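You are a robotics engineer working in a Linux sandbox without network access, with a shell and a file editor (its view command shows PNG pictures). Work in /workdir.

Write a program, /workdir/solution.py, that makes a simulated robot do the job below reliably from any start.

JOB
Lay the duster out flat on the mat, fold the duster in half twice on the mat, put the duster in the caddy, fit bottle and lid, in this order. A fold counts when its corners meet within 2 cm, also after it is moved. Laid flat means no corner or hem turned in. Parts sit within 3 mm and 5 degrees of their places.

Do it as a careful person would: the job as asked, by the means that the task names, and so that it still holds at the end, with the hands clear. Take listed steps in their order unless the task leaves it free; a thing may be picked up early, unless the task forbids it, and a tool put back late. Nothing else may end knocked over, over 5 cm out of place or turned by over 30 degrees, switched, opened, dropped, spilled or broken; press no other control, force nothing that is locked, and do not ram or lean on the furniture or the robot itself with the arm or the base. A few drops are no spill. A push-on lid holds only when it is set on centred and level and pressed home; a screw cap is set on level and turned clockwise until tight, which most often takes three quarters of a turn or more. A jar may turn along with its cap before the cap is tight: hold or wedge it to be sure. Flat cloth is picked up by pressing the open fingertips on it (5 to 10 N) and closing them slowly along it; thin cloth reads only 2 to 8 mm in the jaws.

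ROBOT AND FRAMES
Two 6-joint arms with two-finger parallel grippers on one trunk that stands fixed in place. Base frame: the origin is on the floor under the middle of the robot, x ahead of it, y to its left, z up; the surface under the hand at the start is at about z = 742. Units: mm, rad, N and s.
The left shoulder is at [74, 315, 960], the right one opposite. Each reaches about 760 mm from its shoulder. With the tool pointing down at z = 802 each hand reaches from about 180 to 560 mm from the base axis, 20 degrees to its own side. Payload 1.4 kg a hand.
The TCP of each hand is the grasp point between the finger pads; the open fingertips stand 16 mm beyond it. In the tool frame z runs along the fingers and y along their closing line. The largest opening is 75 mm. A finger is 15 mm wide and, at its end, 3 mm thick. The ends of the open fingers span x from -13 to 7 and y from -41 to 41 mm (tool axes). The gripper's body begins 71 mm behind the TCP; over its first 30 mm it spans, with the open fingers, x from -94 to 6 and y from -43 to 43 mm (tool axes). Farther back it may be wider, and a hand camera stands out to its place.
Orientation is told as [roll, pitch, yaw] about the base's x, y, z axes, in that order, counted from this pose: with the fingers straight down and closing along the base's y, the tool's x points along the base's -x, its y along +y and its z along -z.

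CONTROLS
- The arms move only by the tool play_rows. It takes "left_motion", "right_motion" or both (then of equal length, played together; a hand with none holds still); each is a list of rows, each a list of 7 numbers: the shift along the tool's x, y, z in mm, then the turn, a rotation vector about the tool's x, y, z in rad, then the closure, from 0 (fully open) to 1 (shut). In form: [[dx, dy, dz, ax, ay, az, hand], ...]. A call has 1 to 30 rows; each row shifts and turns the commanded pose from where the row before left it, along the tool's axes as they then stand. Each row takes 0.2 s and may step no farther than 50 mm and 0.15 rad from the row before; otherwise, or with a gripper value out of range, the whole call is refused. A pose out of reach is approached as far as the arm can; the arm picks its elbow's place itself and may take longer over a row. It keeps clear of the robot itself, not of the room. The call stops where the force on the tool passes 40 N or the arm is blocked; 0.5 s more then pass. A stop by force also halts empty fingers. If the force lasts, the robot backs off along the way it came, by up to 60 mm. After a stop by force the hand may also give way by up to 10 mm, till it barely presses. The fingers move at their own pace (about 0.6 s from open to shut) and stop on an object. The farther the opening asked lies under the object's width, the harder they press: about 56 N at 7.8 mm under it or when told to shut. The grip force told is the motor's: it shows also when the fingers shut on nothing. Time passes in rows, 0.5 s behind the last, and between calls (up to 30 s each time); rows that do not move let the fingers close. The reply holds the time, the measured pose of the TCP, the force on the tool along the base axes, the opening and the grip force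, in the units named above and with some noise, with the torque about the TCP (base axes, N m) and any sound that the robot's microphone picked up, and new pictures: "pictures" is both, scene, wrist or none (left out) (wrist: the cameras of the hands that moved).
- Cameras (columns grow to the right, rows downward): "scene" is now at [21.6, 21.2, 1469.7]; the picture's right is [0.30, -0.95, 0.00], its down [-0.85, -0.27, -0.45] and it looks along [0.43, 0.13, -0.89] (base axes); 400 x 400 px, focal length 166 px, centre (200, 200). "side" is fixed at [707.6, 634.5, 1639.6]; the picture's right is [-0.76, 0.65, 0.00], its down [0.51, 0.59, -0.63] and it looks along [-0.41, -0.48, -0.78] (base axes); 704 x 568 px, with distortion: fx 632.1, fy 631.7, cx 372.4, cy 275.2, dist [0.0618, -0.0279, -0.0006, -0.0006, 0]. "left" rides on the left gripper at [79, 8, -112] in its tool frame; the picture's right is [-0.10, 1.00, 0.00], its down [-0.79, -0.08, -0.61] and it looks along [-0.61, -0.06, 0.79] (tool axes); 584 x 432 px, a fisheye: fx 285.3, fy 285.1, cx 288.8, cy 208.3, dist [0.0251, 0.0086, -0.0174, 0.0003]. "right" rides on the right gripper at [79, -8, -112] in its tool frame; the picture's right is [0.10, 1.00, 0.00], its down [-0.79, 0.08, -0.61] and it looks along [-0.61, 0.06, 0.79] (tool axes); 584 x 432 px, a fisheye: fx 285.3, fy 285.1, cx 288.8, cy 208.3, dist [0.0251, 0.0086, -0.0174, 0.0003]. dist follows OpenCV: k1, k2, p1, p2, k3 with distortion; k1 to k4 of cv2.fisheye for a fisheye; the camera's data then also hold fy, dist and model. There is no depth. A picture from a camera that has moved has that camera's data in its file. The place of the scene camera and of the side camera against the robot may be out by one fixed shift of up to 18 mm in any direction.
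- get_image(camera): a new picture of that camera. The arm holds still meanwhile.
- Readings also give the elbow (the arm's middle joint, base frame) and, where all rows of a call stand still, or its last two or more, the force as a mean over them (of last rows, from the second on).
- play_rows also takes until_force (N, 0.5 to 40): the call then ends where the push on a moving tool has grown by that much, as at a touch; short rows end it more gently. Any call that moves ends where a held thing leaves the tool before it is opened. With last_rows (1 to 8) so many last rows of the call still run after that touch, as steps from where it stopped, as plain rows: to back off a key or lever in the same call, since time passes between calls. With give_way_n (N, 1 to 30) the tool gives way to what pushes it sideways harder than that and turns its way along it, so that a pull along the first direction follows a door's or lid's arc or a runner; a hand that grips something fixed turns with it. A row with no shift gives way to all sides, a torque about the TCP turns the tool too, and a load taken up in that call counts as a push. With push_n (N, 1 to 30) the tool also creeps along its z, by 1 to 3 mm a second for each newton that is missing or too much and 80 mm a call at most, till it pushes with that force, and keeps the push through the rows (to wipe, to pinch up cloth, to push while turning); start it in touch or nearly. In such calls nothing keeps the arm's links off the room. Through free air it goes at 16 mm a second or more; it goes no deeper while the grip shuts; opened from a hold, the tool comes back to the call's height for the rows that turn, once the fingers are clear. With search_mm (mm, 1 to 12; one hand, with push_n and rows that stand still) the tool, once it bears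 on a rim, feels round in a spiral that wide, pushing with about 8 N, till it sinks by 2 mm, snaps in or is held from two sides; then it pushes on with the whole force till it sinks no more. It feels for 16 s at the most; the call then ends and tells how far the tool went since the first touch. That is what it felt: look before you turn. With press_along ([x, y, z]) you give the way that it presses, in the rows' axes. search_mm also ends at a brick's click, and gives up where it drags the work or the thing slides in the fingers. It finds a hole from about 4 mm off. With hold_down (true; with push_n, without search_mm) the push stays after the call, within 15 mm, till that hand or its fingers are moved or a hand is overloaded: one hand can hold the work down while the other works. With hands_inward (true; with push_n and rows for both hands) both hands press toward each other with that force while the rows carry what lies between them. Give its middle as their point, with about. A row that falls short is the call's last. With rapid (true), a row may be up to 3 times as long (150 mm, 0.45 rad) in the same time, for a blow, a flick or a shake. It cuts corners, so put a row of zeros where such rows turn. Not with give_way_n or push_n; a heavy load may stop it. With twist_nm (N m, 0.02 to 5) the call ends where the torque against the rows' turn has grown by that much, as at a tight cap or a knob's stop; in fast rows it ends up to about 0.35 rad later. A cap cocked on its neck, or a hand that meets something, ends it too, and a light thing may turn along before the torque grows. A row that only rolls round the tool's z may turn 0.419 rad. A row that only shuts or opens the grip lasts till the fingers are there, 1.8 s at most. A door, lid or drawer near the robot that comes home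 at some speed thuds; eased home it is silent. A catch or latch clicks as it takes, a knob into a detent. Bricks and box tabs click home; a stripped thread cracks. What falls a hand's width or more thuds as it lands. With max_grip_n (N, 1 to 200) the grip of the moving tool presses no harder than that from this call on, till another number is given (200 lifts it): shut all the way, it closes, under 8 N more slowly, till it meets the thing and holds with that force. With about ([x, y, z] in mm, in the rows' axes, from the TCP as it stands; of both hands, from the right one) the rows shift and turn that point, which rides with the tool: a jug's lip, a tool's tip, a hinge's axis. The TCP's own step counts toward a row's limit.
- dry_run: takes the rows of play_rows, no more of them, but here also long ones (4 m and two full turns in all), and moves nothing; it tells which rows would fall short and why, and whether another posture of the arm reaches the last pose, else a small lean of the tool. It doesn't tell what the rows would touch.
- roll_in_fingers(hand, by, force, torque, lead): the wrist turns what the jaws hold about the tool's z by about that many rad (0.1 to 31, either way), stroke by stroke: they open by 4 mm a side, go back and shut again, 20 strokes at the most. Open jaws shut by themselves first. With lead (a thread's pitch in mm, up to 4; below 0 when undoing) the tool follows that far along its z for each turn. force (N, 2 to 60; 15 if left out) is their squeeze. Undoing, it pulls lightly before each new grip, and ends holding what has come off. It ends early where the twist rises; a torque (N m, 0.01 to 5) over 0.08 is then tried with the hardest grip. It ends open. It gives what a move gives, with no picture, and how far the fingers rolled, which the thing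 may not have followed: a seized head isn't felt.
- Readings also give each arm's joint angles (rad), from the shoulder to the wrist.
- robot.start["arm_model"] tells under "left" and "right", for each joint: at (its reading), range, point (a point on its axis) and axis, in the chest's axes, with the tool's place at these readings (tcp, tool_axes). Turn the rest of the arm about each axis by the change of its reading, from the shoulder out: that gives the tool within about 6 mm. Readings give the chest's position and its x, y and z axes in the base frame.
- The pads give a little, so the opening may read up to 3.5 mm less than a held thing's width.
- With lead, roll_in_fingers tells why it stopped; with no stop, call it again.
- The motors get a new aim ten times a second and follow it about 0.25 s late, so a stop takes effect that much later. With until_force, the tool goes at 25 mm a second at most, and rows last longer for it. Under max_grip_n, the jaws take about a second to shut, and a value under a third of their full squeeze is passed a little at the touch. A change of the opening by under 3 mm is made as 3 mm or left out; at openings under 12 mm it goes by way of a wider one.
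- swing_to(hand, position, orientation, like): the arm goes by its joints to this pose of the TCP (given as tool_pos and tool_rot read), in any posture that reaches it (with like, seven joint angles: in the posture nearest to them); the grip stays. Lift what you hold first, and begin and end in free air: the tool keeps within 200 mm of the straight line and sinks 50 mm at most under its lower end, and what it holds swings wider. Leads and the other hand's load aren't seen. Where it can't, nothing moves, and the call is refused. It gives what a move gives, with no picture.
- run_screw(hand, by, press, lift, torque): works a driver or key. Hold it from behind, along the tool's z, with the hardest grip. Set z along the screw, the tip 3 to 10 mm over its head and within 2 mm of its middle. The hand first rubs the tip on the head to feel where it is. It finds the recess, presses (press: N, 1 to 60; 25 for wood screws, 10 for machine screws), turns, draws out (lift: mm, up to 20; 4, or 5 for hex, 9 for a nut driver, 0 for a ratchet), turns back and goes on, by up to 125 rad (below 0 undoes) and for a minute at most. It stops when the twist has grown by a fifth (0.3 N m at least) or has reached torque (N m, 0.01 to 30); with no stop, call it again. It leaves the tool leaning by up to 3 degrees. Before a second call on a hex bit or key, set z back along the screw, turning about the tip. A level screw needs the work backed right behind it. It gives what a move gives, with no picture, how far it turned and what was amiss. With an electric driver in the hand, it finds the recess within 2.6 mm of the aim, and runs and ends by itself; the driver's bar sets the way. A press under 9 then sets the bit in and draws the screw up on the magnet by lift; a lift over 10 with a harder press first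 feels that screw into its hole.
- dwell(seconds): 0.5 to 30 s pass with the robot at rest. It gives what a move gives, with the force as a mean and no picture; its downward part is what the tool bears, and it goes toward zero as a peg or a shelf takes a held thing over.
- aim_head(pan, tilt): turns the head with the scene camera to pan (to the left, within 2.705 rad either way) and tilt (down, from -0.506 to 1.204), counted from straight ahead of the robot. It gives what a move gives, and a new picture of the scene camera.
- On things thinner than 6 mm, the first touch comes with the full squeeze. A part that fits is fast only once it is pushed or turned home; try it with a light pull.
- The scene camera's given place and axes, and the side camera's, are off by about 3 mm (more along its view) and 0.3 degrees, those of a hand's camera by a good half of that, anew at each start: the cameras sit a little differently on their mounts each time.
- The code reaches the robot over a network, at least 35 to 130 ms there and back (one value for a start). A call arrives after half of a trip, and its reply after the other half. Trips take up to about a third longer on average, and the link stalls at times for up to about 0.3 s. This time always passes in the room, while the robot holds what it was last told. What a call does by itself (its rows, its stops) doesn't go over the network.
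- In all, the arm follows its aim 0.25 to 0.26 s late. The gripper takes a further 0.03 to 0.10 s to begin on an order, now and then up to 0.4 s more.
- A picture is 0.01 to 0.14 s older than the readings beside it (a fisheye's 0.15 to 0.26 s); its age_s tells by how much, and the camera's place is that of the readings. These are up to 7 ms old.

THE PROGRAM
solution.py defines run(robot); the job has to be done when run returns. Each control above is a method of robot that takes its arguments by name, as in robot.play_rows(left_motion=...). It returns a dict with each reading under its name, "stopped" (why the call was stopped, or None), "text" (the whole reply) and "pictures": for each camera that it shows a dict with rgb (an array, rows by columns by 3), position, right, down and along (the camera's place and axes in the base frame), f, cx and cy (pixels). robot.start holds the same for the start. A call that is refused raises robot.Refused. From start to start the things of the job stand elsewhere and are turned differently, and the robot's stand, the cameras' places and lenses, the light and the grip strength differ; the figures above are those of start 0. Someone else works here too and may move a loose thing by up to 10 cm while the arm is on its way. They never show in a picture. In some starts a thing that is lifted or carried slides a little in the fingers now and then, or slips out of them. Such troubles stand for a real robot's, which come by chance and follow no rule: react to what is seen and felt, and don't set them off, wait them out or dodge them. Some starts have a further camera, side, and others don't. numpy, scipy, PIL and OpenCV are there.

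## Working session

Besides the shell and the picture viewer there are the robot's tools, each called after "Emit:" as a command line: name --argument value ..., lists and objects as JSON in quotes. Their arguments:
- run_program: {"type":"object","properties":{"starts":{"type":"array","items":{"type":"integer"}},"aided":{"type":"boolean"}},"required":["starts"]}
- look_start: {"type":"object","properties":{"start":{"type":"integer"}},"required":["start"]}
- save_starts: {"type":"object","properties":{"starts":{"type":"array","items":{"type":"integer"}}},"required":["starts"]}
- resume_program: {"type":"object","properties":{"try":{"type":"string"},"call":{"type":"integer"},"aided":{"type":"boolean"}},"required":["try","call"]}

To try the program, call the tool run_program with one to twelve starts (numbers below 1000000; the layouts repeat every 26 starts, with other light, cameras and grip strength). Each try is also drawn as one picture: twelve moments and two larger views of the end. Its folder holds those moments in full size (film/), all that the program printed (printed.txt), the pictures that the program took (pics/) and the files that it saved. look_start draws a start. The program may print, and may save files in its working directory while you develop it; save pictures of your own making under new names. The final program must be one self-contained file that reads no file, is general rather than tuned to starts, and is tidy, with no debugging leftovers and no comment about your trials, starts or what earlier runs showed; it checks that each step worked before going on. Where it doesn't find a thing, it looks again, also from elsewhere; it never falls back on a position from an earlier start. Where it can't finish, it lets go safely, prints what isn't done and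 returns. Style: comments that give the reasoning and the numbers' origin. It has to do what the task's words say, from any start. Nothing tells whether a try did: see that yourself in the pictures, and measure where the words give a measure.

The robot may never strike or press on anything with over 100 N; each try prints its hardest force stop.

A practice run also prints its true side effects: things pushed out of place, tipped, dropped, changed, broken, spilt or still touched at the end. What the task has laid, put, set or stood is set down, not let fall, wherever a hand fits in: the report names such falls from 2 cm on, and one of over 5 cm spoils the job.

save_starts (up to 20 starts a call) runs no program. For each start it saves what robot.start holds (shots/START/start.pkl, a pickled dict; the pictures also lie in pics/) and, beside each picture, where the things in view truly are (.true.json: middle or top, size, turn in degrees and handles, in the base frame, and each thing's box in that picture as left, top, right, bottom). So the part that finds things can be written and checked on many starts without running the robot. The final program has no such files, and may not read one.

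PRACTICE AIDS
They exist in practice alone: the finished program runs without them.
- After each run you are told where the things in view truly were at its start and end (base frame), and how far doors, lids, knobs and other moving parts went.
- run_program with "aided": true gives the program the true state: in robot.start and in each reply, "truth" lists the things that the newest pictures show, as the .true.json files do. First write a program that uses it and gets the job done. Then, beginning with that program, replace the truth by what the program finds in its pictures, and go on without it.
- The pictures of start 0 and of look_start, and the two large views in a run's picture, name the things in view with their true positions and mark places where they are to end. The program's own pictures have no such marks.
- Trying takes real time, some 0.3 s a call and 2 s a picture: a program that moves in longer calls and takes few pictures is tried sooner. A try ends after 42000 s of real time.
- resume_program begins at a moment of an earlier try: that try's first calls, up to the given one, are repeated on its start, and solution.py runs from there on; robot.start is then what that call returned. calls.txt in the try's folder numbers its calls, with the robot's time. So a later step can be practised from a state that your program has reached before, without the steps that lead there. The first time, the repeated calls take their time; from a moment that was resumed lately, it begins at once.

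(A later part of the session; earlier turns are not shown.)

```bash
cd /workdir && cat src/dev.py && cat rv.py hs.py && ls runs/014_start45 runs/014_start45/pics | head -80 && grep -n "FOLD\|TENT\|drape\|pinch\|corners" runs/014_start45/dev.txt | cut -c1-260
```

```text
# ---- development only ----
import pickle, os, time
DEV = dict(views=[], truth=None, t=0, calls=0, log=[], rig=None)
def say(*a):
    s = ' '.join(np.array2string(np.asarray(x), precision=1, suppress_small=True) if isinstance(x, np.ndarray) else ('%.2f' % x if isinstance(x, float) else str(x)) for x in a)
    with open('dev.txt', 'a') as f: f.write('[%d %.0fs] %s\n' % (DEV['calls'], DEV['t'], s))
class TimeUp(BaseException): pass
class Spy:
    def __init__(s, robot): s.r = robot; s.start = robot.start; s.Refused = robot.Refused; DEV['truth'] = robot.start.get('truth')
    def __getattr__(s, n):
        f = getattr(s.r, n)
        def g(**k):
            if DEV['t'] > DEV.get('limit', 1e9): raise TimeUp()
            r = f(**k); DEV['calls'] += 1; DEV['t'] = r.get('t', DEV['t'])
            if r.get('truth'):
                old = {t['name'] + ('T' if 'top' in t else ''): t for t in DEV['truth'] or []}
                old.update({t['name'] + ('T' if 'top' in t else ''): t for t in r['truth']}); DEV['truth'] = list(old.values())
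            if r.get('stopped'): say('STOPPED', r['stopped'], '|', r.get('text','')[:0])
            if 'sound' in r.get('text', '') or 'heard' in r.get('text', ''): say('SOUND', [l for l in r['text'].split('\n') if 'sound' in l or 'heard' in l])
            return r
        return g
def truth(name, top=False):
    for t in DEV['truth'] or []:
        if t['name'] == name and ('top' in t) == top: return t
def keep(view, label=''):
    d = {k: (np.packbits(v) if k == 'covered' else v) for k, v in view.__dict__.items() if k not in ('smooth', 'share', 'rgb')}
    os.makedirs('views', exist_ok=True); n = len(DEV['views']); DEV['views'].append(0)
    cv2.imwrite('views/%03d.png' % n, view.rgb[:, :, ::-1])
    pickle.dump((d, label, DEV['truth'], DEV['calls'], DEV['rig'] and DEV['rig'].mat and DEV['rig'].mat.__dict__), open('views/%03d.pkl' % n, 'wb'))
    du = truth('duster')
    say('view', n, label, getattr(view, 'hand', ''), getattr(view, 'support', ''), *([view.surprise * [1, 1, 1, 57, 57, 57]] if hasattr(view, 'surprise') else []), *([np.array(du['own_corners']).astype(int).tolist(), du['lies_open']] if du else []))
    return view
_look = Rig.look
def _look2(self, hand, *a, **k):
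    DEV['rig'] = self
    import sys
    v=_look(self, hand, *a, **k); v.hand=hand; v.width=self.arms[hand].width
    return keep(v, sys._getframe(1).f_code.co_name.replace('<listcomp>','look_at'))
Rig.look = _look2
def side_view(rig, label='side'):
    if 'side' in rig.robot.start['pictures']: return keep(View(rig.robot.get_image(camera='side')['pictures']['side']), label)
def _flat(o):
    if isinstance(o, Spy): return None
    if type(o).__name__ in globals() and hasattr(o, '__dict__'): return ('__obj__', type(o).__name__, _flat(o.__dict__))
    if isinstance(o, dict): return {k: _flat(v) for k, v in o.items()}
    if isinstance(o, (list, tuple)): return type(o)(_flat(v) for v in o)
    return o
def _unflat(o):
    if isinstance(o, tuple) and len(o) == 3 and isinstance(o[0], str) and o[0] == '__obj__':
        x = object.__new__(globals()[o[1]]); x.__dict__.update(_unflat(o[2])); return x
    if isinstance(o, dict): return {k: _unflat(v) for k, v in o.items()}
    if isinstance(o, (list, tuple)): return type(o)(_unflat(v) for v in o)
    return o
def save_state(obj, name):
    pickle.dump((_flat(obj), DEV['truth']), open('state_%s.pkl' % name, 'wb')); say('STATE', name)
def load_state(path, robot):
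    obj, DEV['truth'] = pickle.load(open(path, 'rb')); obj = _unflat(obj); getattr(obj, 'rig', obj).robot = robot; return obj
try: DEV['var']=int(os.getcwd().split('start')[-1].split('_')[0])
except Exception: DEV['var']=0
def offset(rig):
    return at(rig.mat.centre-np.array(truth('mat',True)['top'][:2]),0)
def own(rig):
    return np.array(truth('duster')['own_corners'])+offset(rig)
def dev_pinch(rig,grips,shifts):
    for h,g in grips.items():
        c=g.spot or Spot(g.stance.tips,None); d=np.linalg.norm(own(rig)[:,:2]-c.tip[:2]-shifts[h][:2],axis=1) if truth('duster') else np.zeros(1)
        say('PINCH',h,type(c).__name__,c.tip,'q',float(getattr(c,'quality',0)),'angle',float(getattr(c,'angle',0)),'own',int(d.argmin()),float(d.min()),'bite',g.bite,'draw',g.draw,'cost',float(g.cost),'yaw',int(np.degrees(wrap(g.stance.yaw))),'pitch',g.stance.pitch,'shift',shifts[h],'err',rig.arms[h].tips()-g.stance.tips-shifts[h],'F',rig.arms[h].force)
def dev_look(rig,hands,label):
    if not DEV.get('looks',1): return
    for h in hands:
        v=View(rig.robot.get_image(camera=h)['pictures'][h]); a=rig.arms[h]; a.calibration.correct(v,a.read,a.q,a.lag(),None); v.hand=h; v.width=a.width
        keep(v,label); say('  tips',h,a.tips(),'w',a.width)
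    if label in ('hang','draped','carried','inside','tent','shaken','unshaken') and not side_view(rig,label+'_side'):
        keep(View(rig.robot.get_image(camera='scene')['pictures']['scene']),label+'_scene')
def gaps(rig):
    c=own(rig); return np.array([np.linalg.norm(c[i]-c[j]) for i,j in ((0,1),(1,2),(2,3),(3,0),(0,2),(1,3))])
def dev_fold(rig,duster,box,stray):
    say('FOLD size',2*box.half,'at',box.centre,'yaw',box.yaw,'stray',float(stray.min()),float(stray.max()),'spread',duster.spread,*(['gaps',gaps(rig),'top',truth('duster')['top_z'],'open',truth('duster')['lies_open']] if truth('duster') else []))
def dev_part(rig,hand,part):
    rig.look(hand,learn=False); dev_parts(rig)
def dev_parts(rig):
    if truth('caddy'):
        c=Square(truth('caddy',True)['top'],np.radians(truth('caddy',True)['yaw']+90),0)
        say('  TRUE', *[x for n in ('polish bottle','caddy lid') for x in (n,c.local(truth(n)['centre']),truth(n)['foot_top_z'],truth(n)['yaw'],truth(n)['tilt'])],'caddy',truth('caddy')['centre'],truth('caddy')['yaw'])
def dev_round(rig,duster):
    n=DEV['round']=DEV.get('round',-1)+1
    du=truth('duster')
    say('ROUND',n,'spread',duster.spread,*(['true',du['lies_open'],'top',du['top_z'],'gaps',gaps(rig)] if du else []),'unseen',duster.unseen,[round(float(c.quality),2) for c in duster.corners[:4]])
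import sys,re
from ld import *
# rv.py run starts : top-down of the last survey before each ROUND/FOLD line
run=sys.argv[1]; ims=[];labs=[]; cols=int(sys.argv[3]) if len(sys.argv)>3 else 7
for s in sys.argv[2].split(','):
    last=None; row=[]
    for l in open(f'runs/{run}_start{s}/dev.txt'):
        m=re.search(r'view (\d+) look_at',l)
        if m: last=int(m[1])
        m=re.search(r'PINCH (left|right) (\w+) .* own (\d) (\S+)',l)
        if m and row: row[-1][1]+=' %s%s%s'%(m[1][0].upper() if m[2]=='Corner' else m[1][0],m[3],'' if float(m[4])<8 else '~')
        m=re.search(r'lifted \[(.*)\]',l)
        if m and row: row[-1][1]+=''.join('+' if .9<float(w)<20 else '-' for w in m[1].split(','))
        if 'ROUND' in l or 'FOLD' in l: row.append([last,f's{s}' if not row else ''])
    for i,lab in (row+[[None,'']]*cols)[:cols]:
        if i is None: ims.append(np.zeros((10,10,3),np.uint8)); labs.append(''); continue
        v=load(run,s,i); im,px=shown(v,260,2.0,v.mat.centre-(30,0))
        if hasattr(v,'C'):
          for k,p in enumerate(v.C): cv2.putText(im,str(k),px(v.on_plane(v.project(p),744)[0]+(5,-8,0)),0,.45,(0,0,200),1)
        ims.append(im); labs.append(lab)
mont(ims,cols,'v/a.png',1.0,labs)
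import sys,re
from ld import *
# hs.py run label s,s : crops of side views with that label round the duster
run,label=sys.argv[1:3]; ims=[];labs=[]
for s in sys.argv[3].split(','):
    for l in open(f'runs/{run}_start{s}/dev.txt'):
        m=re.search(r'view (\d+) '+label+r' ',l)
        if m:
            v=load(run,s,int(m[1])); uv=v.project(v.C); c=uv.mean(0); H=115
            im=cv2.getRectSubPix(v.rgb[:,:,::-1].copy(),(2*H,2*H),tuple(map(float,c))); im=cv2.resize(im,None,fx=1.35,fy=1.35,interpolation=cv2.INTER_CUBIC)
            for k,p in enumerate(uv): cv2.putText(im,str(k),tuple(((p-c+H)*1.35).astype(int)),0,.4,(0,0,255),1)
            ims.append(im); labs.append(f's{s} {m[1]}')
mont(ims[:15],5,'v/a.png',1.0,labs)
runs/014_start45:
calls.txt
dev.txt
film
film.png
pics
printed.txt
solution.py
state_0_101.pkl
state_1_122.pkl
views

runs/014_start45/pics:
000_left.json
000_left.png
000_right.json
000_right.png
000_scene.json
000_scene.png
000_side.json
000_side.png
002_scene.json
002_scene.png
005_left.json
005_left.png
006_right.json
006_right.png
008_left.json
008_left.png
009_right.json
009_right.png
012_left.json
012_left.png
013_right.json
013_right.png
017_left.json
017_left.png
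019_left.json
019_left.png
023_right.json
023_right.png
026_left.json
026_left.png
027_right.json
027_right.png
031_right.json
031_right.png
049_left.json
049_left.png
051_left.json
051_left.png
068_side.json
068_side.png
076_left.json
076_left.png
077_right.json
077_right.png
079_left.json
079_left.png
081_right.json
081_right.png
093_side.json
093_side.png
102_left.json
102_left.png
103_right.json
103_right.png
114_left.json
114_left.png
115_right.json
115_right.png
125_left.json
125_left.png
126_right.json
126_right.png
129_left.json
129_left.png
130_right.json
130_right.png
138_side.json
16:[25 52s] view 11 pinch right 0 [0. 0. 0. 0. 0. 0.] [[390, -62, 749], [429, -136, 743], [384, -26, 785], [393, 32, 743]] 0.17
21:[40 88s] view 13 pinch left 212 [-0.6  1.  -1.4  0.2  0.  -0. ] [[342, -103, 747], [447, 36, 743], [318, -148, 743], [284, -236, 784]] 0.39
31:[62 132s] view 17 pinch left 230 [ 0.7  0.7 -0.2  0.1 -0.1  0.1] [[429, -49, 743], [552, 131, 743], [335, 4, 743], [475, -232, 744]] 0.59
32:[63 132s] view 18 pinch right 231 [-1.8  0.8 -0.7 -0.2  0.1  0.1] [[429, -49, 743], [552, 131, 743], [335, 4, 743], [475, -232, 744]] 0.59
57:[103 222s] view 26 pinch left 0 [0. 0. 0. 0. 0. 0.] [[520, -175, 749], [503, 119, 743], [208, 100, 743], [227, -191, 744]] 0.99
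58:[104 222s] view 27 pinch right 473 [ 0.4 -0.8  0.2 -0.  -0.1 -0. ] [[520, -175, 749], [503, 119, 743], [208, 100, 743], [227, -191, 744]] 0.99
62:[110 230s] drape [390.  -56.1] twist -1.07 way [ 54.3 -84. ] run 160 width 262.49 cost 1.53
63:[112 233s] view 28 draped_side   [[387, -182, 772], [351, 107, 772], [349, 112, 768], [369, -182, 771]] 0.08
70:[122 255s] FOLD size [143.4 297.5] at [391.1 -55.5] yaw -1.05 stray -3.26 1.67 spread 0.49 gaps [297.2   7.7 294.3   4.7 298.  293.5] top 758.00 open 0.52
72:[125 262s] view 33 pinch right 350 [ 0.6  0.6 -0.2  0.1 -0.3  0. ] [[225, -68, 743], [486, 74, 747], [483, 81, 748], [228, -66, 746]] 0.52
78:[134 272s] TENT 70 30 4 56 gap 25.30
79:[136 276s] view 36 pinch left 215 [-0.2  0.5 -1.2  0.   0.   0. ] [[242, -88, 743], [494, 41, 752], [490, 43, 753], [246, -87, 745]] 0.43
85:[144 285s] drape [370. -30.] twist 0.00 way [-86.6 -50. ] run 240 width 91.11 cost 0.43
86:[146 288s] view 39 draped_side   [[331, -18, 773], [375, 7, 769], [374, 22, 787], [313, -45, 801]] 0.10
93:[156 314s] FOLD size [154.8 144.5] at [384.3 -19.6] yaw -2.65 stray -10.27 2.84 spread 0.26 gaps [15.3 22.9 13.7 28.1 20.5 33.5] top 774.00 open 0.27
95:[161 327s] view 45 pinch right 305 [ 0.1 -1.4 -0.8 -0.1 -0.1 -0.1] [[425, 68, 744], [426, 65, 759], [407, 75, 751], [397, 70, 743]] 0.27
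101:[174 350s] FOLD size [156.1 144.3] at [382.3 -20. ] yaw -2.65 stray -11.60 3.05 spread 0.26 gaps [14.3 23.7 10.4 28.1 21.  32.6] top 775.00 open 0.27
103:[179 364s] view 49 pinch right 302 [-0.4 -0.3 -0.1 -0.  -0.1  0. ] [[425, 68, 745], [425, 65, 759], [405, 73, 749], [397, 70, 743]] 0.27
109:[192 386s] FOLD size [155.9 144.3] at [382.  -20.2] yaw -2.65 stray -11.88 3.12 spread 0.26 gaps [14.3 24.2 10.3 28.1 22.2 32.6] top 774.00 open 0.27
111:[197 400s] view 53 pinch right 302 [ 0.  -0.  -0.3  0.  -0.1  0. ] [[425, 68, 745], [425, 65, 759], [404, 73, 750], [397, 70, 743]] 0.27
117:[210 421s] FOLD size [156.3 144.1] at [381.7 -20.3] yaw -2.65 stray -11.93 3.22 spread 0.26 gaps [13.3 23.9 10.3 28.1 22.2 32.2] top 774.00 open 0.27
119:[215 435s] view 57 pinch right 302 [-0.5 -0.1 -0.2 -0.1  0.   0.2] [[425, 68, 745], [425, 65, 758], [404, 73, 750], [397, 70, 743]] 0.27
125:[228 457s] FOLD size [155.7 144.1] at [381.6 -20.3] yaw -2.65 stray -12.10 3.49 spread 0.26 gaps [14.1 24.2 10.3 28.2 22.4 32.6] top 774.00 open 0.27
127:[233 471s] view 61 pinch right 302 [-0.1  0.1 -0.   0.  -0.1  0. ] [[425, 67, 745], [425, 65, 759], [404, 73, 750], [397, 70, 743]] 0.27
133:[246 493s] FOLD size [156.2 144.2] at [380.9 -20.5] yaw -2.65 stray -12.28 3.34 spread 0.26 gaps [13.4 24.2  9.7 28.2 23.3 31.5] top 774.00 open 0.27
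135:[251 507s] view 65 pinch right 302 [ 0.  -0.1 -0.2 -0.  -0.   0.1] [[425, 67, 745], [424, 64, 758], [403, 73, 750], [397, 70, 743]] 0.27
141:[264 528s] FOLD size [155.9 144.1] at [381.  -20.4] yaw -2.65 stray -12.23 3.45 spread 0.26 gaps [13.4 24.2  9.7 28.2 23.3 31.5] top 774.00 open 0.27
143:[269 543s] view 69 pinch right 302 [ 0.5 -0.7 -0.1 -0.  -0.1 -0.1] [[425, 67, 745], [424, 64, 758], [403, 73, 750], [397, 70, 743]] 0.27
149:[282 565s] FOLD size [155.7 144.1] at [380.9 -20.4] yaw -2.65 stray -12.16 3.24 spread 0.26 gaps [14.4 24.6  9.7 28.2 23.3 32. ] top 774.00 open 0.27
151:[287 579s] view 73 pinch right 303 [ 0.  -0.  -0.3  0.  -0.   0.1] [[425, 67, 745], [424, 64, 759], [403, 73, 750], [397, 70, 743]] 0.27
157:[300 600s] FOLD size [155.5 143.9] at [380.9 -20.3] yaw -2.66 stray -12.31 3.32 spread 0.26 gaps [14.4 25.4  9.1 28.2 24.3 32. ] top 774.00 open 0.27
159:[305 614s] view 77 pinch right 302 [-0.1 -0.4 -0.1 -0.   0.   0. ] [[425, 67, 745], [424, 64, 759], [402, 73, 750], [397, 70, 743]] 0.27
165:[318 635s] FOLD size [155.8 144. ] at [380.  -20.7] yaw -2.66 stray -13.07 3.56 spread 0.26 gaps [13.6 27.5  7.  28.3 25.7 32.2] top 774.00 open 0.27
167:[323 649s] view 81 pinch right 303 [ 0.1 -0.1 -0.2  0.  -0.  -0. ] [[425, 67, 746], [424, 63, 759], [400, 72, 749], [397, 70, 743]] 0.27
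173:[336 670s] FOLD size [158.5 144.1] at [377.8 -21.2] yaw -2.65 stray -14.48 4.88 spread 0.26 gaps [14.  32.4  4.6 28.4 29.4 32.9] top 773.00 open 0.28
175:[341 684s] view 85 pinch right 303 [-0.2 -0.3  0.2  0.  -0.   0. ] [[425, 67, 747], [424, 62, 760], [396, 72, 747], [397, 70, 743]] 0.28
181:[354 705s] FOLD size [156.9 144.2] at [378.6 -20.8] yaw -2.65 stray -14.06 4.53 spread 0.26 gaps [14.  32.4  4.6 28.4 29.4 32.9] top 773.00 open 0.27
183:[359 719s] view 89 pinch right 303 [ 0.4 -0.4 -0.1  0.  -0.   0. ] [[425, 67, 747], [424, 62, 760], [396, 72, 747], [397, 70, 743]] 0.27
```

```bash
cd /workdir && cat src/p07_pinching.py
```

```text
# ----------------------------------------------------------------------------
# Pinching the duster
# ----------------------------------------------------------------------------

PRESS = 6.0         # N; the task says 5 to 10
HELD = 0.9          # empty jaws read 0, one doubled layer about 1.6 mm
# Ways to pinch a corner, closing along one of its hems: how far the jaws' middle is along
# that hem and in from it, and their opening. The next is tried when one gets no hold.
PINCHES = [(25, 15, 42), (30, 17, 46), (39, 16, 44)]
PITCHES = sorted(np.arange(-0.5, 0.81, 0.1), key=abs)


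def survey(rig, hands, square, distance=420):
    """Looks at the duster where it should be, and again from elsewhere if part of it is hidden; None if it is not on the mat."""
    duster, views = None, []
    for _ in range(3):
        views += look_at(rig, hands, spread_over(square, MAT_Z), distance, unlike=views)
        try:
            duster = Duster(views[-len(hands):], rig.mat.centre)
        except Failed:
            square, distance = rig.mat, 480
            continue
        if duster.unseen < 15 or len(hands) == 1:
            break
        square = Square(duster.centre, 0, np.abs(duster.border - duster.centre).max())
    return duster


def stances_at(rig, hand, tips, yaws, pitches=PITCHES):
    """Ways to set both fingertips down at this place at about one of these yaws, as (cost, stance), the best first.

    Far places need the hand swung forward, which works only when it faces away from its shoulder."""
    found, home = [], bearing(hand, tips)
    wanted = wrap(np.array(yaws) - home)
    for yaw in {*np.clip(wanted[:, None] + (0, 0.2, -0.2, 0.45, -0.45, 0.8, -0.8), -1.8, 1.8).ravel()}:
        for pitch in pitches:
            # A swung hand stands on one edge of its fingers, which should be the one at this place.
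            edge = at(5 * np.clip(pitch / 0.15, -1, 1) * along(home + yaw), 6 * abs(np.sin(pitch)))
            stance = Stance(tips + edge, home + yaw, pitch)
            pose = stance.leant(hand, 0)
            if (reaches(hand, *pose, spare=20) and reaches(hand, *stance.moved(25 * UP).leant(hand, 0))
                    and rig.room_gap(hand, inverse(hand, *pose)[0]) > 0):
                found.append((2.5 * np.abs(yaw - wanted).min() + 0.8 * abs(pitch), stance))
                break
    return sorted(found, key=lambda f: f[0])


class Grip:
    """A hand's way of pinching the duster by a spot of its outline.

    The hand shifts by `draw` while the jaws shut, so that the finger on the
    side of the duster's body stays put and only the other one gathers cloth."""

    def __init__(self, spot, stance, bite, draw, cost, layers=0):
        self.spot, self.bite, self.cost = spot, bite, cost
        self.draw = float(draw @ left_of(along(stance.yaw)))
        # With one finger on the mat and one on so many layers, the hand is rolled to touch with both.
        self.step = 2.0 * layers * np.sign(self.draw)
        self.stance = Stance(stance.tips + layers * UP, stance.yaw, stance.pitch, np.arcsin(self.step / bite))

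    def shift(self, stance):
        return at(self.draw * left_of(along(stance.yaw)), 0)

    def shut(self):
        return self.stance.moved(self.shift(self.stance))

    def over(self, height):
        """A swung hand comes down along its fingers."""
        return self.stance.moved(at(-max(self.stance.pitch, 0) * max(height - 12, 0) * along(self.stance.yaw), height))

    def approach(self):
        return self.over(75).moved(at(-12 * along(self.stance.yaw), 0))

    def overhang(self, way):
        """How far the spot lies beyond the shut jaws in this direction, as the cloth lay."""
        return float((self.spot.tip - self.shut().tips)[:2] @ way)


def grips_at(rig, hand, spot, offset, closing, bite, drawn=False, cost=0.0, layers=0):
    """Grips at an offset from the spot that close along a direction, the best first."""
    tips = at(spot.tip[:2] + offset, MAT_Z)
    if any(box.distance(tips) < bite / 2 + 8 for box, _ in rig.room.values()):
        return []
    return [Grip(spot, stance, bite, drawn * bite / 2 * closing, cost + more, layers)
            for more, stance in stances_at(rig, hand, tips, heading(closing) + np.array([-0.5, 0.5]) * np.pi)]


def spot_grips(rig, hand, spot, style=0, toward=None):
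    """Grips for a corner or a point of a hem, the best first; `toward` is the way to the other hand.

    The weave bends easily only along the hems, so the jaws close along one: if they can,
    across the way to the other hand, as the ridge in them would else run on as a long pleat."""
    reach, inset, bite = PINCHES[style]
    if not isinstance(spot, Corner):
        return grips_at(rig, hand, spot, -inset * spot.out, left_of(spot.out), bite)
    if spot.angle < 1.1:    # several layers rolled to a point
        return grips_at(rig, hand, spot, -32 * spot.out, left_of(spot.out), 45)
    grips = []
    for way, run, side in zip(spot.ways, spot.runs, (1, -1)):
        offset = (reach + inset * max(1 / np.tan(spot.angle), 0)) * way + side * inset * left_of(way)
        cost = 0.6 * ramp(run, 70, 30) + (0 if toward is None else 2.5 * abs(way @ unit(toward)))
        grips += grips_at(rig, hand, spot, offset, way, bite, drawn=True, cost=cost)
    return sorted(grips, key=lambda grip: grip.cost)


def grips_gap(rig, grips):
    """The least clearance on the way down to these grips and while they shut."""
    return rig.stance_gap(*({hand: stage(grip) for hand, grip in grips.items()}
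                            for stage in (Grip.approach, lambda grip: grip.stance, Grip.shut)))


def holding(rig):
    return [hand for hand, arm in rig.arms.items() if arm.grip and arm.closure == 1 and HELD < arm.width < 24]


def find_again(view, spot):
    """How far from where it was seen before a close look shows the spot; None if the duster is not there."""
    sighting, shifts = Sighting(view, spot.tip, 90), []
    if isinstance(spot, Corner):
        for other in sighting.corners:
            point, miss = meeting((spot.eye, other.eye), (spot.tip, other.tip))
            level = view.on_plane(view.project(other.tip), spot.tip[2])[0]
            # Two looks from much the same side don't tell the height.
            crossed = norm(np.cross(unit(point - spot.eye), unit(point - other.eye))) > 0.35
            tip = point if crossed and miss < 5 and MAT_Z - 4 < point[2] < MAT_Z + 40 else level
            if other.out @ spot.out > 0.6 and norm(tip[:2] - spot.tip[:2]) < 24:
                shifts.append(at(tip - spot.tip, 0))
    elif not spot.raised:
        steps = np.arange(-20.0, 21.0)
        cells = sighting.cell(spot.tip[:2] + np.outer(steps, spot.out))
        cloth = sighting.cloth[cells]
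        edges = np.flatnonzero(cloth[:-1] & ~cloth[1:] & ~sighting.blind[cells][1:])
        shifts = [at(steps[edge] * spot.out, 0) for edge in edges]
    if shifts:
        return min(shifts, key=norm)
    inner, outer = (sighting.cell(spot.tip[:2] + np.outer(reach, spot.out)) for reach in ((-14, -32), (22, 45)))
    return np.zeros(3) if (sighting.cloth | sighting.hidden)[inner].any() and not sighting.cloth[outer].all() else None


def pinch(rig, grips, force=PRESS, lift=30):
    """Pinches up the duster with {hand: grip}, and tells which hands got hold of it.

    Someone may have moved it while the arm was on its way, so each hand looks again from close by."""
    for hand, grip in grips.items():
        rig.arms[hand].closure, rig.arms[hand].grip = 1 - grip.bite / OPENING, grip
    rig.swing({hand: grip.approach() for hand, grip in grips.items()}, still=3)
    shifts = {hand: find_again(rig.look(hand), grip.spot) if grip.spot else np.zeros(3) for hand, grip in grips.items()}
    if any(shift is None for shift in shifts.values()):
        raise Failed("the duster is no longer where it was")

    def over(height):
        return {hand: grip.over(height).moved(shifts[hand]) for hand, grip in grips.items()}

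    rig.line((over(40), 25), (over(12), 14), still=1)
    rig.settle(grips, tries=1)
    rig.line((over(2), 10))
    rig.press(grips, force)
    dev_pinch(rig, grips, shifts) #DEV
    rig.rub({hand: grip.shift(grip.stance) for hand, grip in grips.items()}, dict.fromkeys(grips, 0.0), force, 6, still=2)
    rig.line((rig.shifted(grips, 10 * UP), 8), (rig.shifted(grips, lift * UP), 15))
    say('lifted', [rig.arms[h].width for h in grips]) #DEV
    missed = [hand for hand in grips if hand not in holding(rig)]
    if missed:  # a mere wisp of cloth must not be dragged off
        rig.grip(dict.fromkeys(missed, 30))
    return [hand for hand in grips if hand not in missed]


def take_hold(rig, grips):
    """Pinches; a hand that misses tries the other ways of pinching its spot."""
    pinch(rig, grips)
    for hand, grip in grips.items():
        for style in range(1, len(PINCHES)):
            if hand in holding(rig):
                break
            # Like the first in yaw, as the way on was planned with that.
            choices = [g for g in spot_grips(rig, hand, grip.spot, style) if grips_gap(rig, {hand: g}) > 0]
            if choices:
                pinch(rig, {hand: min(choices, key=lambda g: g.cost + abs(wrap(g.stance.yaw - grip.stance.yaw)))})
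    return holding(rig)


def let_go(rig, hands, wider=22):
    """Opens on the mat as the pinch closed, and further, which smooths its ridge out again; then rises."""
    arms = {hand: rig.arms[hand] for hand in hands}
    widths = {hand: min(arm.grip.bite + wider, OPENING) for hand, arm in arms.items()}
    rig.press(hands, 2.5)
    rig.rub({hand: -arm.grip.shift(arm.stance) * widths[hand] / arm.grip.bite for hand, arm in arms.items()}, widths, 2.5, 7)
    rise(rig, hands)


def rise(rig, hands):
    for hand in hands:
        rig.arms[hand].grip = None
    rig.line((rig.shifted(hands, 20 * UP), 10), (rig.shifted(hands, 100 * UP), 40))


class TwoHands:
    """Both hands on the duster, to be moved and turned as one."""

    def __init__(self, stances):
        self.stances = stances
        left, right = stances["left"].tips, stances["right"].tips
        self.width, self.middle, self.line = norm(left - right), (left + right)[:2] / 2, heading(left - right)

    def yaw(self, hand, place, twist):
        """The hand's yaw, counted from its bearing, when it has turned along with the duster."""
        stance = self.stances[hand]
        home = bearing(hand, stance.tips)
        return wrap(stance.yaw - home) + twist + home - bearing(hand, place)

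    def over(self, middle, height, twist, width):
        places = {hand: middle + side * along(self.line + twist) * width / 2 for hand, side in SIDE.items()}
        return {hand: Stance(at(place, MAT_Z + height), bearing(hand, place) + np.clip(self.yaw(hand, place, twist), -1.8, 1.8))
                for hand, place in places.items()}


def set_down(rig):
    """Lowers whatever the hands still hold of the duster, well inside the mat's edges, and lets go."""
    hands = holding(rig)
    if hands:
        middle = np.mean([rig.arms[hand].stance.tips for hand in hands], axis=0)
        shift = at(rig.floor.nearest(middle, 130) - middle[:2], 0)
        # From over the caddy it must first clear the rim, hanging at full length.
        up = max(1020 - middle[2], 0) * UP if rig.floor.outside(middle) > 20 else 0 * UP
        rig.line((rig.shifted(hands, up), 30), (rig.shifted(hands, up + shift), 30),
                 ({hand: s.raised_to(MAT_Z + 8) for hand, s in rig.shifted(hands, shift).items()}, 20))
        let_go(rig, hands, 0)


def retreat(rig):
    """After a knock or a failed step: lets go, and gets both hands up and away."""
    for attempt in range(4):
        try:
            if attempt < 2:
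                set_down(rig)
            rig.grip(dict.fromkeys(SIDE, 55), still=2, max_grip_n=200)
            for arm in rig.arms.values():
                arm.grip = None
            low = [hand for hand, arm in rig.arms.items() if arm.stance.tips[2] < 850]
            if low and (attempt % 2 or rig.arms_gap({}) > -5):
                rig.follow([{hand: backed(rig.arms[hand].goal, distance) for hand in low} for distance in (25, 70)])
            park(rig, SIDE)
            return
        except Failed as failure:
            print("while backing off:", failure)
            say('FAILED retreat', failure) #DEV
```

```bash
cd /workdir && for s in 40 41 42 43 44 45 46 47 49; do echo "== $s"; awk '/STATE 1_/{p=1} p{print} /FOLD size/{if(p){exit}}' runs/014_start$s/dev.txt | grep -v "^.*tips " | cut -c1-230 | sed -e 's/\[[ 0-9.-]*\] \[\[/[[/' | head -24; done
```

```text
== 40
[236 496s] STATE 1_236
[239 502s] view 51 pinch left 295 [[606, 4, 749], [343, -129, 743], [341, -129, 744], [602, -1, 747]] 0.50
[243 507s] PINCH left Spot [405.7  53.6 744. ] q 0.00 angle 0.00 own 1 199.00 bite 44.00 draw 0.00 cost 0.48 yaw -62 pitch 0.60 shift [0. 0. 0.] err [-0.9  0.3  4.8] F [ 1.3 -0.1  9.5]
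[245 510s] lifted [2.0]
[247 512s] view 52 tent left 0 [[593, 21, 749], [339, -111, 743], [337, -106, 744], [589, 16, 747]] 0.43
[248 512s] view 53 tent_side   [[593, 21, 749], [339, -111, 743], [337, -106, 744], [589, 16, 747]] 0.43
[248 512s] TENT 70 30 4 56 gap 32.07
[250 517s] view 54 pinch right 317 [[593, 21, 749], [339, -111, 743], [337, -106, 744], [589, 16, 747]] 0.43
[254 522s] PINCH right Spot [469.2 -67.  744. ] q 0.00 angle 0.00 own 3 136.39 bite 56 draw 0.00 cost 0.48 yaw 117 pitch 0.60 shift [0. 0. 0.] err [-3.3 -0.1  4.2] F [-5.1 -1.2  6.1]
[256 526s] lifted [2.2]
[257 526s] view 55 tent right 0 [[587, 21, 748], [336, -105, 743], [353, -107, 743], [557, -16, 743]] 0.41
[258 526s] view 56 tent_side   [[587, 21, 748], [336, -105, 743], [353, -107, 743], [557, -16, 743]] 0.41
[264 538s] view 57 tent left 0 [[587, 29, 747], [333, -100, 743], [347, -102, 744], [561, -8, 743]] 0.41
[265 538s] view 58 tent_side   [[587, 29, 748], [333, -100, 743], [347, -102, 744], [561, -7, 743]] 0.40
[265 538s] TENT 85 30 4 64 gap 28.60
[267 540s] view 59 pinch right 281 [[587, 29, 747], [333, -100, 743], [347, -102, 744], [561, -7, 743]] 0.40
[271 546s] PINCH right Spot [467.3 -63.4 744. ] q 0.00 angle 0.00 own 3 101.28 bite 64 draw 0.00 cost 0.48 yaw 117 pitch 0.60 shift [0. 0. 0.] err [-1.8  0.1  4.4] F [-3.5 -1.   6.5]
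[273 549s] lifted [3.2]
[274 549s] view 60 tent right 0 [[573, 15, 748], [347, -100, 743], [365, -102, 743], [540, -26, 743]] 0.36
[275 549s] view 61 tent_side   [[573, 15, 748], [347, -100, 743], [365, -102, 743], [539, -26, 743]] 0.36
[275 549s] drape [370.  10.] twist 0.00 way [-88.5 -46.6] run 240 width 93.07 cost 0.46
[277 552s] view 62 draped_side   [[450, -61, 768], [445, -83, 777], [451, -83, 790], [478, -63, 823]] 0.11
[281 563s] view 63 laid left 0 [[483, -23, 746], [468, -3, 743], [470, -54, 747], [447, -40, 754]] 0.22
[282 563s] view 64 laid right 0 [[483, -23, 746], [468, -3, 743], [470, -54, 747], [447, -40, 754]] 0.22
== 41
[170 374s] STATE 1_170
[173 381s] view 42 pinch right 268 [[345, 221, 743], [616, 98, 743], [618, 93, 745], [355, 217, 753]] 0.52
[177 386s] PINCH right Spot [429.9  27.7 744. ] q 0.00 angle 0.00 own 3 201.60 bite 44.00 draw 0.00 cost 0.48 yaw 65 pitch 0.60 shift [0. 0. 0.] err [-0.7 -1.   3.6] F [0.5 0.5 8.3]
[179 390s] lifted [2.6]
[181 392s] view 43 tent right 0 [[345, 189, 743], [598, 83, 743], [597, 77, 747], [356, 188, 752]] 0.41
[182 392s] view 44 tent_side   [[345, 189, 743], [598, 83, 743], [597, 77, 747], [356, 188, 752]] 0.41
[182 392s] TENT 70 30 4 56 gap 32.80
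[184 396s] view 45 pinch left 232 [[345, 189, 743], [597, 83, 743], [597, 77, 746], [356, 188, 752]] 0.41
[188 402s] PINCH left Spot [486.9 153.9 744. ] q 0.00 angle 0.00 own 3 124.59 bite 56 draw 0.00 cost 0.48 yaw -114 pitch 0.60 shift [0. 0. 0.] err [2.3 1.  6.7] F [ 1.2 -1.1  7.5]
[190 405s] lifted [3.7]
[191 405s] view 46 tent left 0 [[369, 189, 743], [582, 98, 743], [581, 96, 746], [390, 186, 753]] 0.36
[192 405s] view 47 tent_side   [[369, 189, 743], [582, 98, 743], [581, 96, 746], [391, 186, 753]] 0.36
[192 405s] drape [460.  50.] twist 0.00 way [ 91.1 -41.2] run 240 width 93.52 cost 0.77
[194 408s] view 48 draped_side   [[464, 158, 777], [462, 144, 779], [489, 154, 789], [427, 160, 812]] 0.11
[198 422s] view 49 laid left 0 [[464, 165, 743], [457, 153, 743], [488, 151, 743], [481, 154, 755]] 0.21
[199 422s] view 50 laid right 0 [[464, 165, 743], [457, 153, 743], [488, 151, 743], [481, 154, 755]] 0.21
[203 435s] view 51 look_at left 176 [[468, 166, 743], [460, 155, 743], [487, 151, 743], [490, 154, 753]] 0.27
[204 435s] view 52 look_at right 248 [[468, 166, 743], [460, 155, 743], [487, 151, 743], [490, 154, 753]] 0.27
[204 435s] FOLD size [153.1 145.5] at [486.9  62. ] yaw -0.75 stray -6.70 7.42 spread 0.26 gaps [13.6 27.3 10.9 27.  24.2 31.6] top 764.00 open 0.27
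== 42
[250 541s] STATE 1_250
[253 550s] view 55 pinch left 298 [[619, 1, 744], [362, -130, 755], [331, -121, 743], [601, -9, 748]] 0.52
[257 555s] PINCH left Spot [417.7  55.1 744. ] q 0.00 angle 0.00 own 1 192.19 bite 44.00 draw 0.00 cost 0.48 yaw -62 pitch 0.60 shift [0. 0. 0.] err [ 0.6 -1.5  6.5] F [ 1.3 -1.  10.3]
[259 558s] lifted [1.6]
[261 560s] view 56 tent left 0 [[600, 21, 744], [359, -107, 755], [334, -89, 743], [583, 10, 749]] 0.44
[262 560s] view 57 tent_side   [[600, 21, 744], [359, -107, 755], [334, -89, 743], [583, 10, 749]] 0.44
[262 560s] TENT 70 30 4 56 gap 29.62
[264 565s] view 58 pinch right 265 [[599, 22, 744], [359, -107, 755], [334, -89, 743], [583, 10, 749]] 0.43
[268 570s] PINCH right Spot [481.2 -67.7 744. ] q 0.00 angle 0.00 own 1 125.84 bite 56 draw 0.00 cost 0.48 yaw 117 pitch 0.60 shift [0. 0. 0.] err [ 0.4 -0.3  6.6] F [-3.5 -0.7  7. ]
[270 574s] lifted [4.8]
[271 574s] view 59 tent right 0 [[590, 17, 743], [386, -98, 753], [363, -83, 744], [557, -11, 748]] 0.37
[272 574s] view 60 tent_side   [[589, 17, 743], [386, -98, 753], [363, -83, 744], [557, -12, 748]] 0.37
[272 574s] drape [396.1  10. ] twist 0.00 way [-88.8 -46. ] run 240 width 93.21 cost 0.55
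[274 578s] view 61 draped_side   [[488, -51, 756], [454, -49, 789], [457, -52, 787], [505, -29, 807]] 0.12
[278 588s] view 62 laid left 0 [[517, -11, 743], [484, -11, 743], [473, -35, 743], [476, -30, 749]] 0.24
[279 588s] view 63 laid right 0 [[517, -11, 743], [484, -11, 743], [473, -35, 743], [476, -30, 749]] 0.24
[283 604s] view 64 look_at left 303 [[498, -32, 743], [466, -30, 743], [455, -52, 744], [454, -59, 751]] 0.28
[284 604s] view 65 look_at right 293 [[498, -32, 743], [466, -30, 743], [455, -52, 744], [454, -59, 751]] 0.28
[284 604s] FOLD size [167.3 140.9] at [390.   -7.5] yaw 3.61 stray -12.39 8.50 spread 0.27 gaps [32.1 24.6  9.9 52.2 47.4 32.4] top 773.00 open 0.28
== 43
[223 507s] STATE 1_223
[226 518s] view 52 pinch left 274 [[615, 90, 744], [341, -30, 744], [344, -33, 746], [613, 87, 745]] 0.52
[229 522s] PINCH left Spot [414.5 156.8 744. ] q 0.00 angle 0.00 own 1 206.33 bite 44.00 draw 0.00 cost 0.48 yaw -65 pitch 0.60 shift [0. 0. 0.] err [2.  0.6 4.1] F [ 2.4  1.5 10.7]
[231 526s] lifted [1.7]
[233 528s] view 53 tent left 0 [[601, 109, 743], [336, 0, 744], [342, 2, 747], [592, 103, 745]] 0.42
[234 528s] view 54 tent_side   [[601, 109, 743], [336, 0, 744], [342, 2, 747], [592, 103, 745]] 0.42
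[234 528s] TENT 70 30 4 56 gap 26.79
[236 533s] view 55 pinch right 257 [[601, 109, 743], [336, 0, 744], [342, 2, 747], [592, 103, 745]] 0.42
[240 538s] PINCH right Spot [471.   30.3 744. ] q 0.00 angle 0.00 own 3 134.94 bite 56 draw 0.00 cost 0.48 yaw 114 pitch 0.60 shift [0. 0. 0.] err [0.  0.2 5.6] F [-1.2  0.1  5.6]
[242 542s] lifted [4.3]
[243 542s] view 56 tent right 0 [[587, 100, 747], [361, -3, 744], [366, 0, 747], [558, 74, 744]] 0.38
[244 542s] view 57 tent_side   [[587, 100, 747], [361, -3, 744], [366, 0, 747], [557, 74, 744]] 0.38
[244 542s] drape [389.8  11.3] twist 0.00 way [-91.3 -40.8] run 240 width 93.57 cost 1.11
[246 546s] view 58 draped_side   [[492, 62, 765], [471, 27, 774], [464, 33, 786], [488, 53, 798]] 0.10
[250 556s] view 59 laid left 0 [[506, -20, 748], [489, -23, 743], [478, -40, 743], [475, -40, 746]] 0.25
[251 556s] view 60 laid right 0 [[506, -20, 748], [489, -23, 743], [478, -40, 743], [475, -40, 746]] 0.25
[255 569s] view 61 look_at left 335 [[480, -54, 748], [464, -54, 744], [463, -54, 743], [447, -73, 746]] 0.27
[256 569s] view 62 look_at right 298 [[480, -54, 748], [464, -54, 744], [463, -54, 743], [447, -73, 746]] 0.27
[256 569s] FOLD size [156.4 148.8] at [374.  -13.6] yaw -2.81 stray -13.29 6.38 spread 0.27 gaps [16.5  1.4 25.  38.1 17.7 25.6] top 769.00 open 0.27
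== 44
[198 432s] STATE 1_198
[201 438s] view 46 pinch left 339 [[361, -147, 749], [607, 19, 754], [611, 16, 746], [358, -141, 743]] 0.50
[205 444s] PINCH left Spot [400.9  53.  744. ] q 0.00 angle 0.00 own 3 198.52 bite 44.00 draw 0.00 cost 0.48 yaw -55 pitch 0.60 shift [0. 0. 0.] err [ 0.7 -0.9  6.4] F [-0.5 -0.6 12. ]
[207 447s] lifted [1.9]
[209 449s] view 47 tent left 0 [[359, -113, 751], [584, 30, 754], [593, 26, 745], [357, -117, 743]] 0.41
[210 449s] view 48 tent_side   [[359, -113, 751], [584, 30, 754], [592, 26, 745], [357, -117, 743]] 0.41
[210 449s] TENT 70 30 4 56 gap 21.96
[212 454s] view 49 pinch right 204 [[359, -113, 751], [583, 30, 754], [592, 26, 745], [357, -117, 743]] 0.41
[216 460s] PINCH right Spot [474.8 -56.4 744. ] q 0.00 angle 0.00 own 1 130.97 bite 56 draw 0.00 cost 0.48 yaw 124 pitch 0.60 shift [0. 0. 0.] err [ 1.5 -0.4  5.2] F [-1.1  0.8  5.2]
[218 464s] lifted [3.7]
[219 464s] view 50 tent right 0 [[394, -109, 751], [554, 1, 754], [583, 17, 746], [379, -115, 743]] 0.37
[220 464s] view 51 tent_side   [[394, -109, 751], [554, 1, 754], [583, 17, 746], [379, -115, 743]] 0.37
[220 464s] drape [386.1  10.1] twist 0.00 way [-82.9 -56. ] run 240 width 87.72 cost 0.58
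[222 468s] view 52 draped_side   [[459, -75, 799], [476, -46, 795], [489, -60, 760], [463, -67, 779]] 0.10
[226 478s] view 53 laid left 0 [[468, -31, 743], [476, -5, 754], [512, -2, 745], [468, -8, 747]] 0.24
[227 478s] view 54 laid right 0 [[468, -31, 743], [476, -5, 754], [512, -2, 745], [468, -8, 747]] 0.24
[231 490s] view 55 look_at left 304 [[466, -31, 743], [463, -37, 757], [503, 6, 747], [465, -7, 747]] 0.27
[232 490s] view 56 look_at right 295 [[466, -31, 743], [463, -37, 757], [503, 6, 747], [465, -7, 747]] 0.27
[232 490s] FOLD size [174.  132.9] at [381.5   4. ] yaw 3.76 stray -12.15 9.97 spread 0.26 gaps [15.5 59.6 40.2 24.4 52.5 31.7] top 772.00 open 0.27
== 45
[122 255s] STATE 1_122
[125 262s] view 33 pinch right 350 [[225, -68, 743], [486, 74, 747], [483, 81, 748], [228, -66, 746]] 0.52
[129 267s] PINCH right Spot [ 426.9 -117.5  744. ] q 0.00 angle 0.00 own 1 201.55 bite 44.00 draw 0.00 cost 0.48 yaw 119 pitch 0.60 shift [0. 0. 0.] err [ 0.2 -1.3  4.4] F [ 2.9  0.8 10.1]
[131 270s] lifted [2.2]
[133 272s] view 34 tent right 0 [[241, -88, 743], [494, 42, 752], [490, 44, 753], [246, -87, 745]] 0.43
[134 272s] view 35 tent_side   [[241, -88, 743], [494, 42, 752], [490, 44, 753], [246, -87, 745]] 0.43
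[134 272s] TENT 70 30 4 56 gap 25.30
[136 276s] view 36 pinch left 215 [[242, -88, 743], [494, 41, 752], [490, 43, 753], [246, -87, 745]] 0.43
[140 281s] PINCH left Spot [359.    0.1 744. ] q 0.00 angle 0.00 own 2 138.76 bite 56 draw 0.00 cost 0.48 yaw -60 pitch 0.60 shift [0. 0. 0.] err [ 1.2 -1.3  5.7] F [-1.6 -0.5  9.3]
[142 285s] lifted [4.2]
[143 285s] view 37 tent left 0 [[254, -78, 743], [481, 40, 755], [465, 44, 750], [266, -69, 745]] 0.39
[144 285s] view 38 tent_side   [[254, -78, 743], [480, 40, 754], [465, 44, 750], [266, -69, 745]] 0.39
[144 285s] drape [370. -30.] twist 0.00 way [-86.6 -50. ] run 240 width 91.11 cost 0.43
[146 288s] view 39 draped_side   [[331, -18, 773], [375, 7, 769], [374, 22, 787], [313, -45, 801]] 0.10
[150 300s] view 40 laid left 0 [[421, 70, 743], [422, 68, 758], [401, 78, 751], [395, 71, 743]] 0.24
[151 300s] view 41 laid right 0 [[421, 70, 743], [422, 68, 758], [401, 78, 751], [395, 71, 743]] 0.24
[155 314s] view 42 look_at left 181 [[425, 68, 744], [426, 65, 759], [407, 75, 751], [397, 70, 743]] 0.27
[156 314s] view 43 look_at right 208 [[425, 68, 744], [426, 65, 759], [407, 75, 751], [397, 70, 743]] 0.27
[156 314s] FOLD size [154.8 144.5] at [384.3 -19.6] yaw -2.65 stray -10.27 2.84 spread 0.26 gaps [15.3 22.9 13.7 28.1 20.5 33.5] top 774.00 open 0.27
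== 46
[231 484s] STATE 1_231
[234 492s] view 53 pinch right 273 [[232, 85, 745], [484, 237, 744], [488, 233, 743], [231, 84, 743]] 0.52
[238 497s] PINCH right Spot [431.3  37.5 744. ] q 0.00 angle 0.00 own 2 203.95 bite 44.00 draw 0.00 cost 0.48 yaw 121 pitch 0.60 shift [0. 0. 0.] err [-0.5  0.5  6.3] F [-0.3 -0.2 10.4]
[240 500s] lifted [1.9]
[242 502s] view 54 tent right 0 [[251, 73, 745], [487, 210, 745], [493, 214, 743], [244, 70, 744]] 0.44
[243 502s] view 55 tent_side   [[251, 74, 745], [487, 210, 745], [493, 214, 743], [244, 70, 744]] 0.44
[243 502s] TENT 70 30 4 56 gap 32.70
[245 506s] view 56 pinch left 234 [[251, 73, 745], [487, 209, 745], [493, 213, 743], [244, 70, 744]] 0.44
[249 511s] PINCH left Spot [358.7 155.3 744. ] q 0.00 angle 0.00 own 1 134.95 bite 56 draw 0.00 cost 0.48 yaw -58 pitch 0.60 shift [0. 0. 0.] err [1.8 0.3 6.4] F [-1.1  0.6 10. ]
[251 514s] lifted [5.9]
[252 514s] view 57 tent left 0 [[271, 94, 745], [454, 202, 745], [464, 211, 743], [257, 82, 744]] 0.39
[253 514s] view 58 tent_side   [[271, 94, 745], [453, 203, 745], [464, 211, 743], [257, 82, 744]] 0.39
[253 514s] drape [400.  16.] twist 0.00 way [-85.1 -52.4] run 240 width 93.42 cost 1.24
[255 518s] view 59 draped_side   [[351, 142, 787], [392, 172, 804], [354, 185, 793], [343, 151, 767]] 0.11
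[259 530s] view 60 laid left 0 [[404, 107, 750], [401, 110, 755], [399, 126, 748], [427, 119, 743]] 0.24
[260 530s] view 61 laid right 0 [[404, 107, 750], [401, 110, 755], [399, 126, 748], [427, 119, 743]] 0.24
[264 542s] view 62 look_at left 276 [[406, 108, 745], [395, 115, 747], [400, 126, 743], [431, 120, 743]] 0.28
[265 542s] view 63 look_at right 238 [[406, 108, 745], [395, 115, 747], [400, 126, 743], [431, 120, 743]] 0.28
[265 542s] FOLD size [152.9 148.7] at [394.5  24.5] yaw 3.81 stray -9.88 9.45 spread 0.26 gaps [13.2 12.7 31.6 27.8 19.1 36.6] top 766.00 open 0.28
== 47
[176 379s] STATE 1_176
[179 387s] view 42 pinch right 183 [[478, 243, 745], [231, 79, 747], [231, 80, 744], [479, 236, 743]] 0.51
[182 391s] PINCH right Spot [426.1  45.3 744. ] q 0.00 angle 0.00 own 3 196.43 bite 44.00 draw 0.00 cost 0.48 yaw 123 pitch 0.60 shift [0. 0. 0.] err [-0.8  0.3  4. ] F [ 0.6 -0.5  8.4]
[184 394s] lifted [1.8]
[186 396s] view 43 tent right 0 [[480, 211, 750], [255, 65, 747], [248, 64, 744], [485, 212, 743]] 0.41
[187 396s] view 44 tent_side   [[479, 211, 750], [255, 65, 747], [248, 64, 744], [485, 212, 743]] 0.41
[187 396s] TENT 70 30 4 56 gap 28.90
[189 399s] view 45 pinch left 226 [[479, 211, 750], [255, 65, 747], [248, 64, 744], [485, 212, 743]] 0.41
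[193 405s] PINCH left Spot [353.3 154.6 744. ] q 0.00 angle 0.00 own 0 133.79 bite 56 draw 0.00 cost 0.48 yaw -56 pitch 0.60 shift [0. 0. 0.] err [1.5 0.3 6.5] F [-1.2 -0.1 12.9]
[195 409s] lifted [2.7]
[196 409s] view 46 tent left 0 [[468, 210, 748], [272, 82, 746], [258, 72, 744], [475, 211, 743]] 0.38
[197 409s] view 47 tent_side   [[468, 210, 748], [272, 82, 746], [258, 72, 744], [475, 211, 743]] 0.38
[203 417s] view 48 tent right 0 [[471, 207, 749], [266, 73, 747], [255, 66, 744], [477, 208, 743]] 0.37
[204 417s] view 49 tent_side   [[471, 207, 749], [266, 73, 747], [255, 66, 744], [477, 208, 743]] 0.37
[204 417s] TENT 85 30 4 64 gap 19.41
[206 419s] view 50 pinch left 223 [[471, 207, 749], [266, 73, 747], [255, 66, 744], [477, 208, 743]] 0.37
[210 424s] PINCH left Spot [355.5 151.2 744. ] q 0.00 angle 0.00 own 1 122.03 bite 64 draw 0.00 cost 0.48 yaw -56 pitch 0.60 shift [0. 0. 0.] err [1.6 0.  6.3] F [-0.7 -0.6 10.3]
[212 428s] lifted [3.8]
[213 428s] view 51 tent left 0 [[442, 204, 745], [283, 94, 747], [268, 83, 744], [441, 204, 743]] 0.33
[214 428s] view 52 tent_side   [[442, 204, 746], [283, 94, 746], [268, 83, 744], [441, 204, 743]] 0.33
[214 428s] drape [460.3  64.1] twist 0.00 way [-83.2 -55.4] run 240 width 89.26 cost 1.29
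[216 431s] view 53 draped_side   [[376, 173, 786], [315, 147, 818], [331, 156, 788], [344, 177, 805]] 0.11
[220 444s] view 54 laid left 0 [[501, 156, 743], [445, 156, 743], [471, 172, 743], [456, 169, 745]] 0.23
[221 444s] view 55 laid right 0 [[501, 156, 743], [445, 156, 743], [471, 172, 743], [456, 169, 745]] 0.23
== 49
[258 541s] STATE 1_258
[261 550s] view 59 pinch left 295 [[610, 40, 743], [335, -76, 743], [340, -82, 747], [599, 44, 745]] 0.52
[265 555s] PINCH left Spot [420.1 112.9 744. ] q 0.00 angle 0.00 own 3 192.31 bite 44.00 draw 0.00 cost 0.48 yaw -66 pitch 0.60 shift [0. 0. 0.] err [2.2 0.9 3.6] F [ 0.1 -0.6 11.2]
[267 558s] lifted [2.4]
[269 560s] view 60 tent left 0 [[591, 51, 743], [340, -45, 743], [345, -48, 748], [577, 56, 745]] 0.41
[270 560s] view 61 tent_side   [[591, 51, 743], [340, -45, 743], [345, -48, 748], [577, 56, 745]] 0.41
[270 560s] TENT 70 30 4 56 gap 35.84
[272 565s] view 62 pinch right 141 [[590, 51, 743], [340, -45, 743], [345, -48, 748], [577, 56, 745]] 0.41
[276 570s] PINCH right Spot [476.3 -13.8 744. ] q 0.00 angle 0.00 own 3 122.97 bite 56 draw 0.00 cost 0.48 yaw 113 pitch 0.60 shift [0. 0. 0.] err [0.  0.6 4.7] F [-4.5 -1.4  7.2]
[278 574s] lifted [4.8]
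[279 574s] view 63 tent right 0 [[568, 25, 743], [364, -45, 743], [380, -51, 746], [552, 30, 745]] 0.36
[280 574s] view 64 tent_side   [[568, 25, 743], [364, -45, 743], [380, -51, 746], [552, 30, 745]] 0.36
[280 574s] drape [397.   49.9] twist 0.00 way [-91.4 -40.6] run 240 width 93.65 cost 0.58
[282 577s] view 65 draped_side   [[486, -33, 789], [477, -5, 780], [462, -40, 797], [477, -10, 806]] 0.09
[286 587s] view 66 laid left 0 [[486, -22, 743], [487, 15, 748], [476, -28, 743], [467, 3, 748]] 0.22
[287 587s] view 67 laid right 0 [[486, -22, 743], [487, 15, 748], [476, -28, 743], [467, 3, 748]] 0.22
[291 598s] view 68 look_at left 270 [[458, -50, 743], [465, -11, 750], [452, -49, 743], [443, -23, 748]] 0.26
[292 598s] view 69 look_at right 286 [[458, -50, 743], [465, -11, 750], [452, -49, 743], [443, -23, 748]] 0.26
[292 598s] FOLD size [151.3 145.7] at [384.1  20.9] yaw -3.08 stray -4.28 4.57 spread 0.26 gaps [40.2 40.8 28.  31.3  6.1 25.1] top 768.00 open 0.26
```

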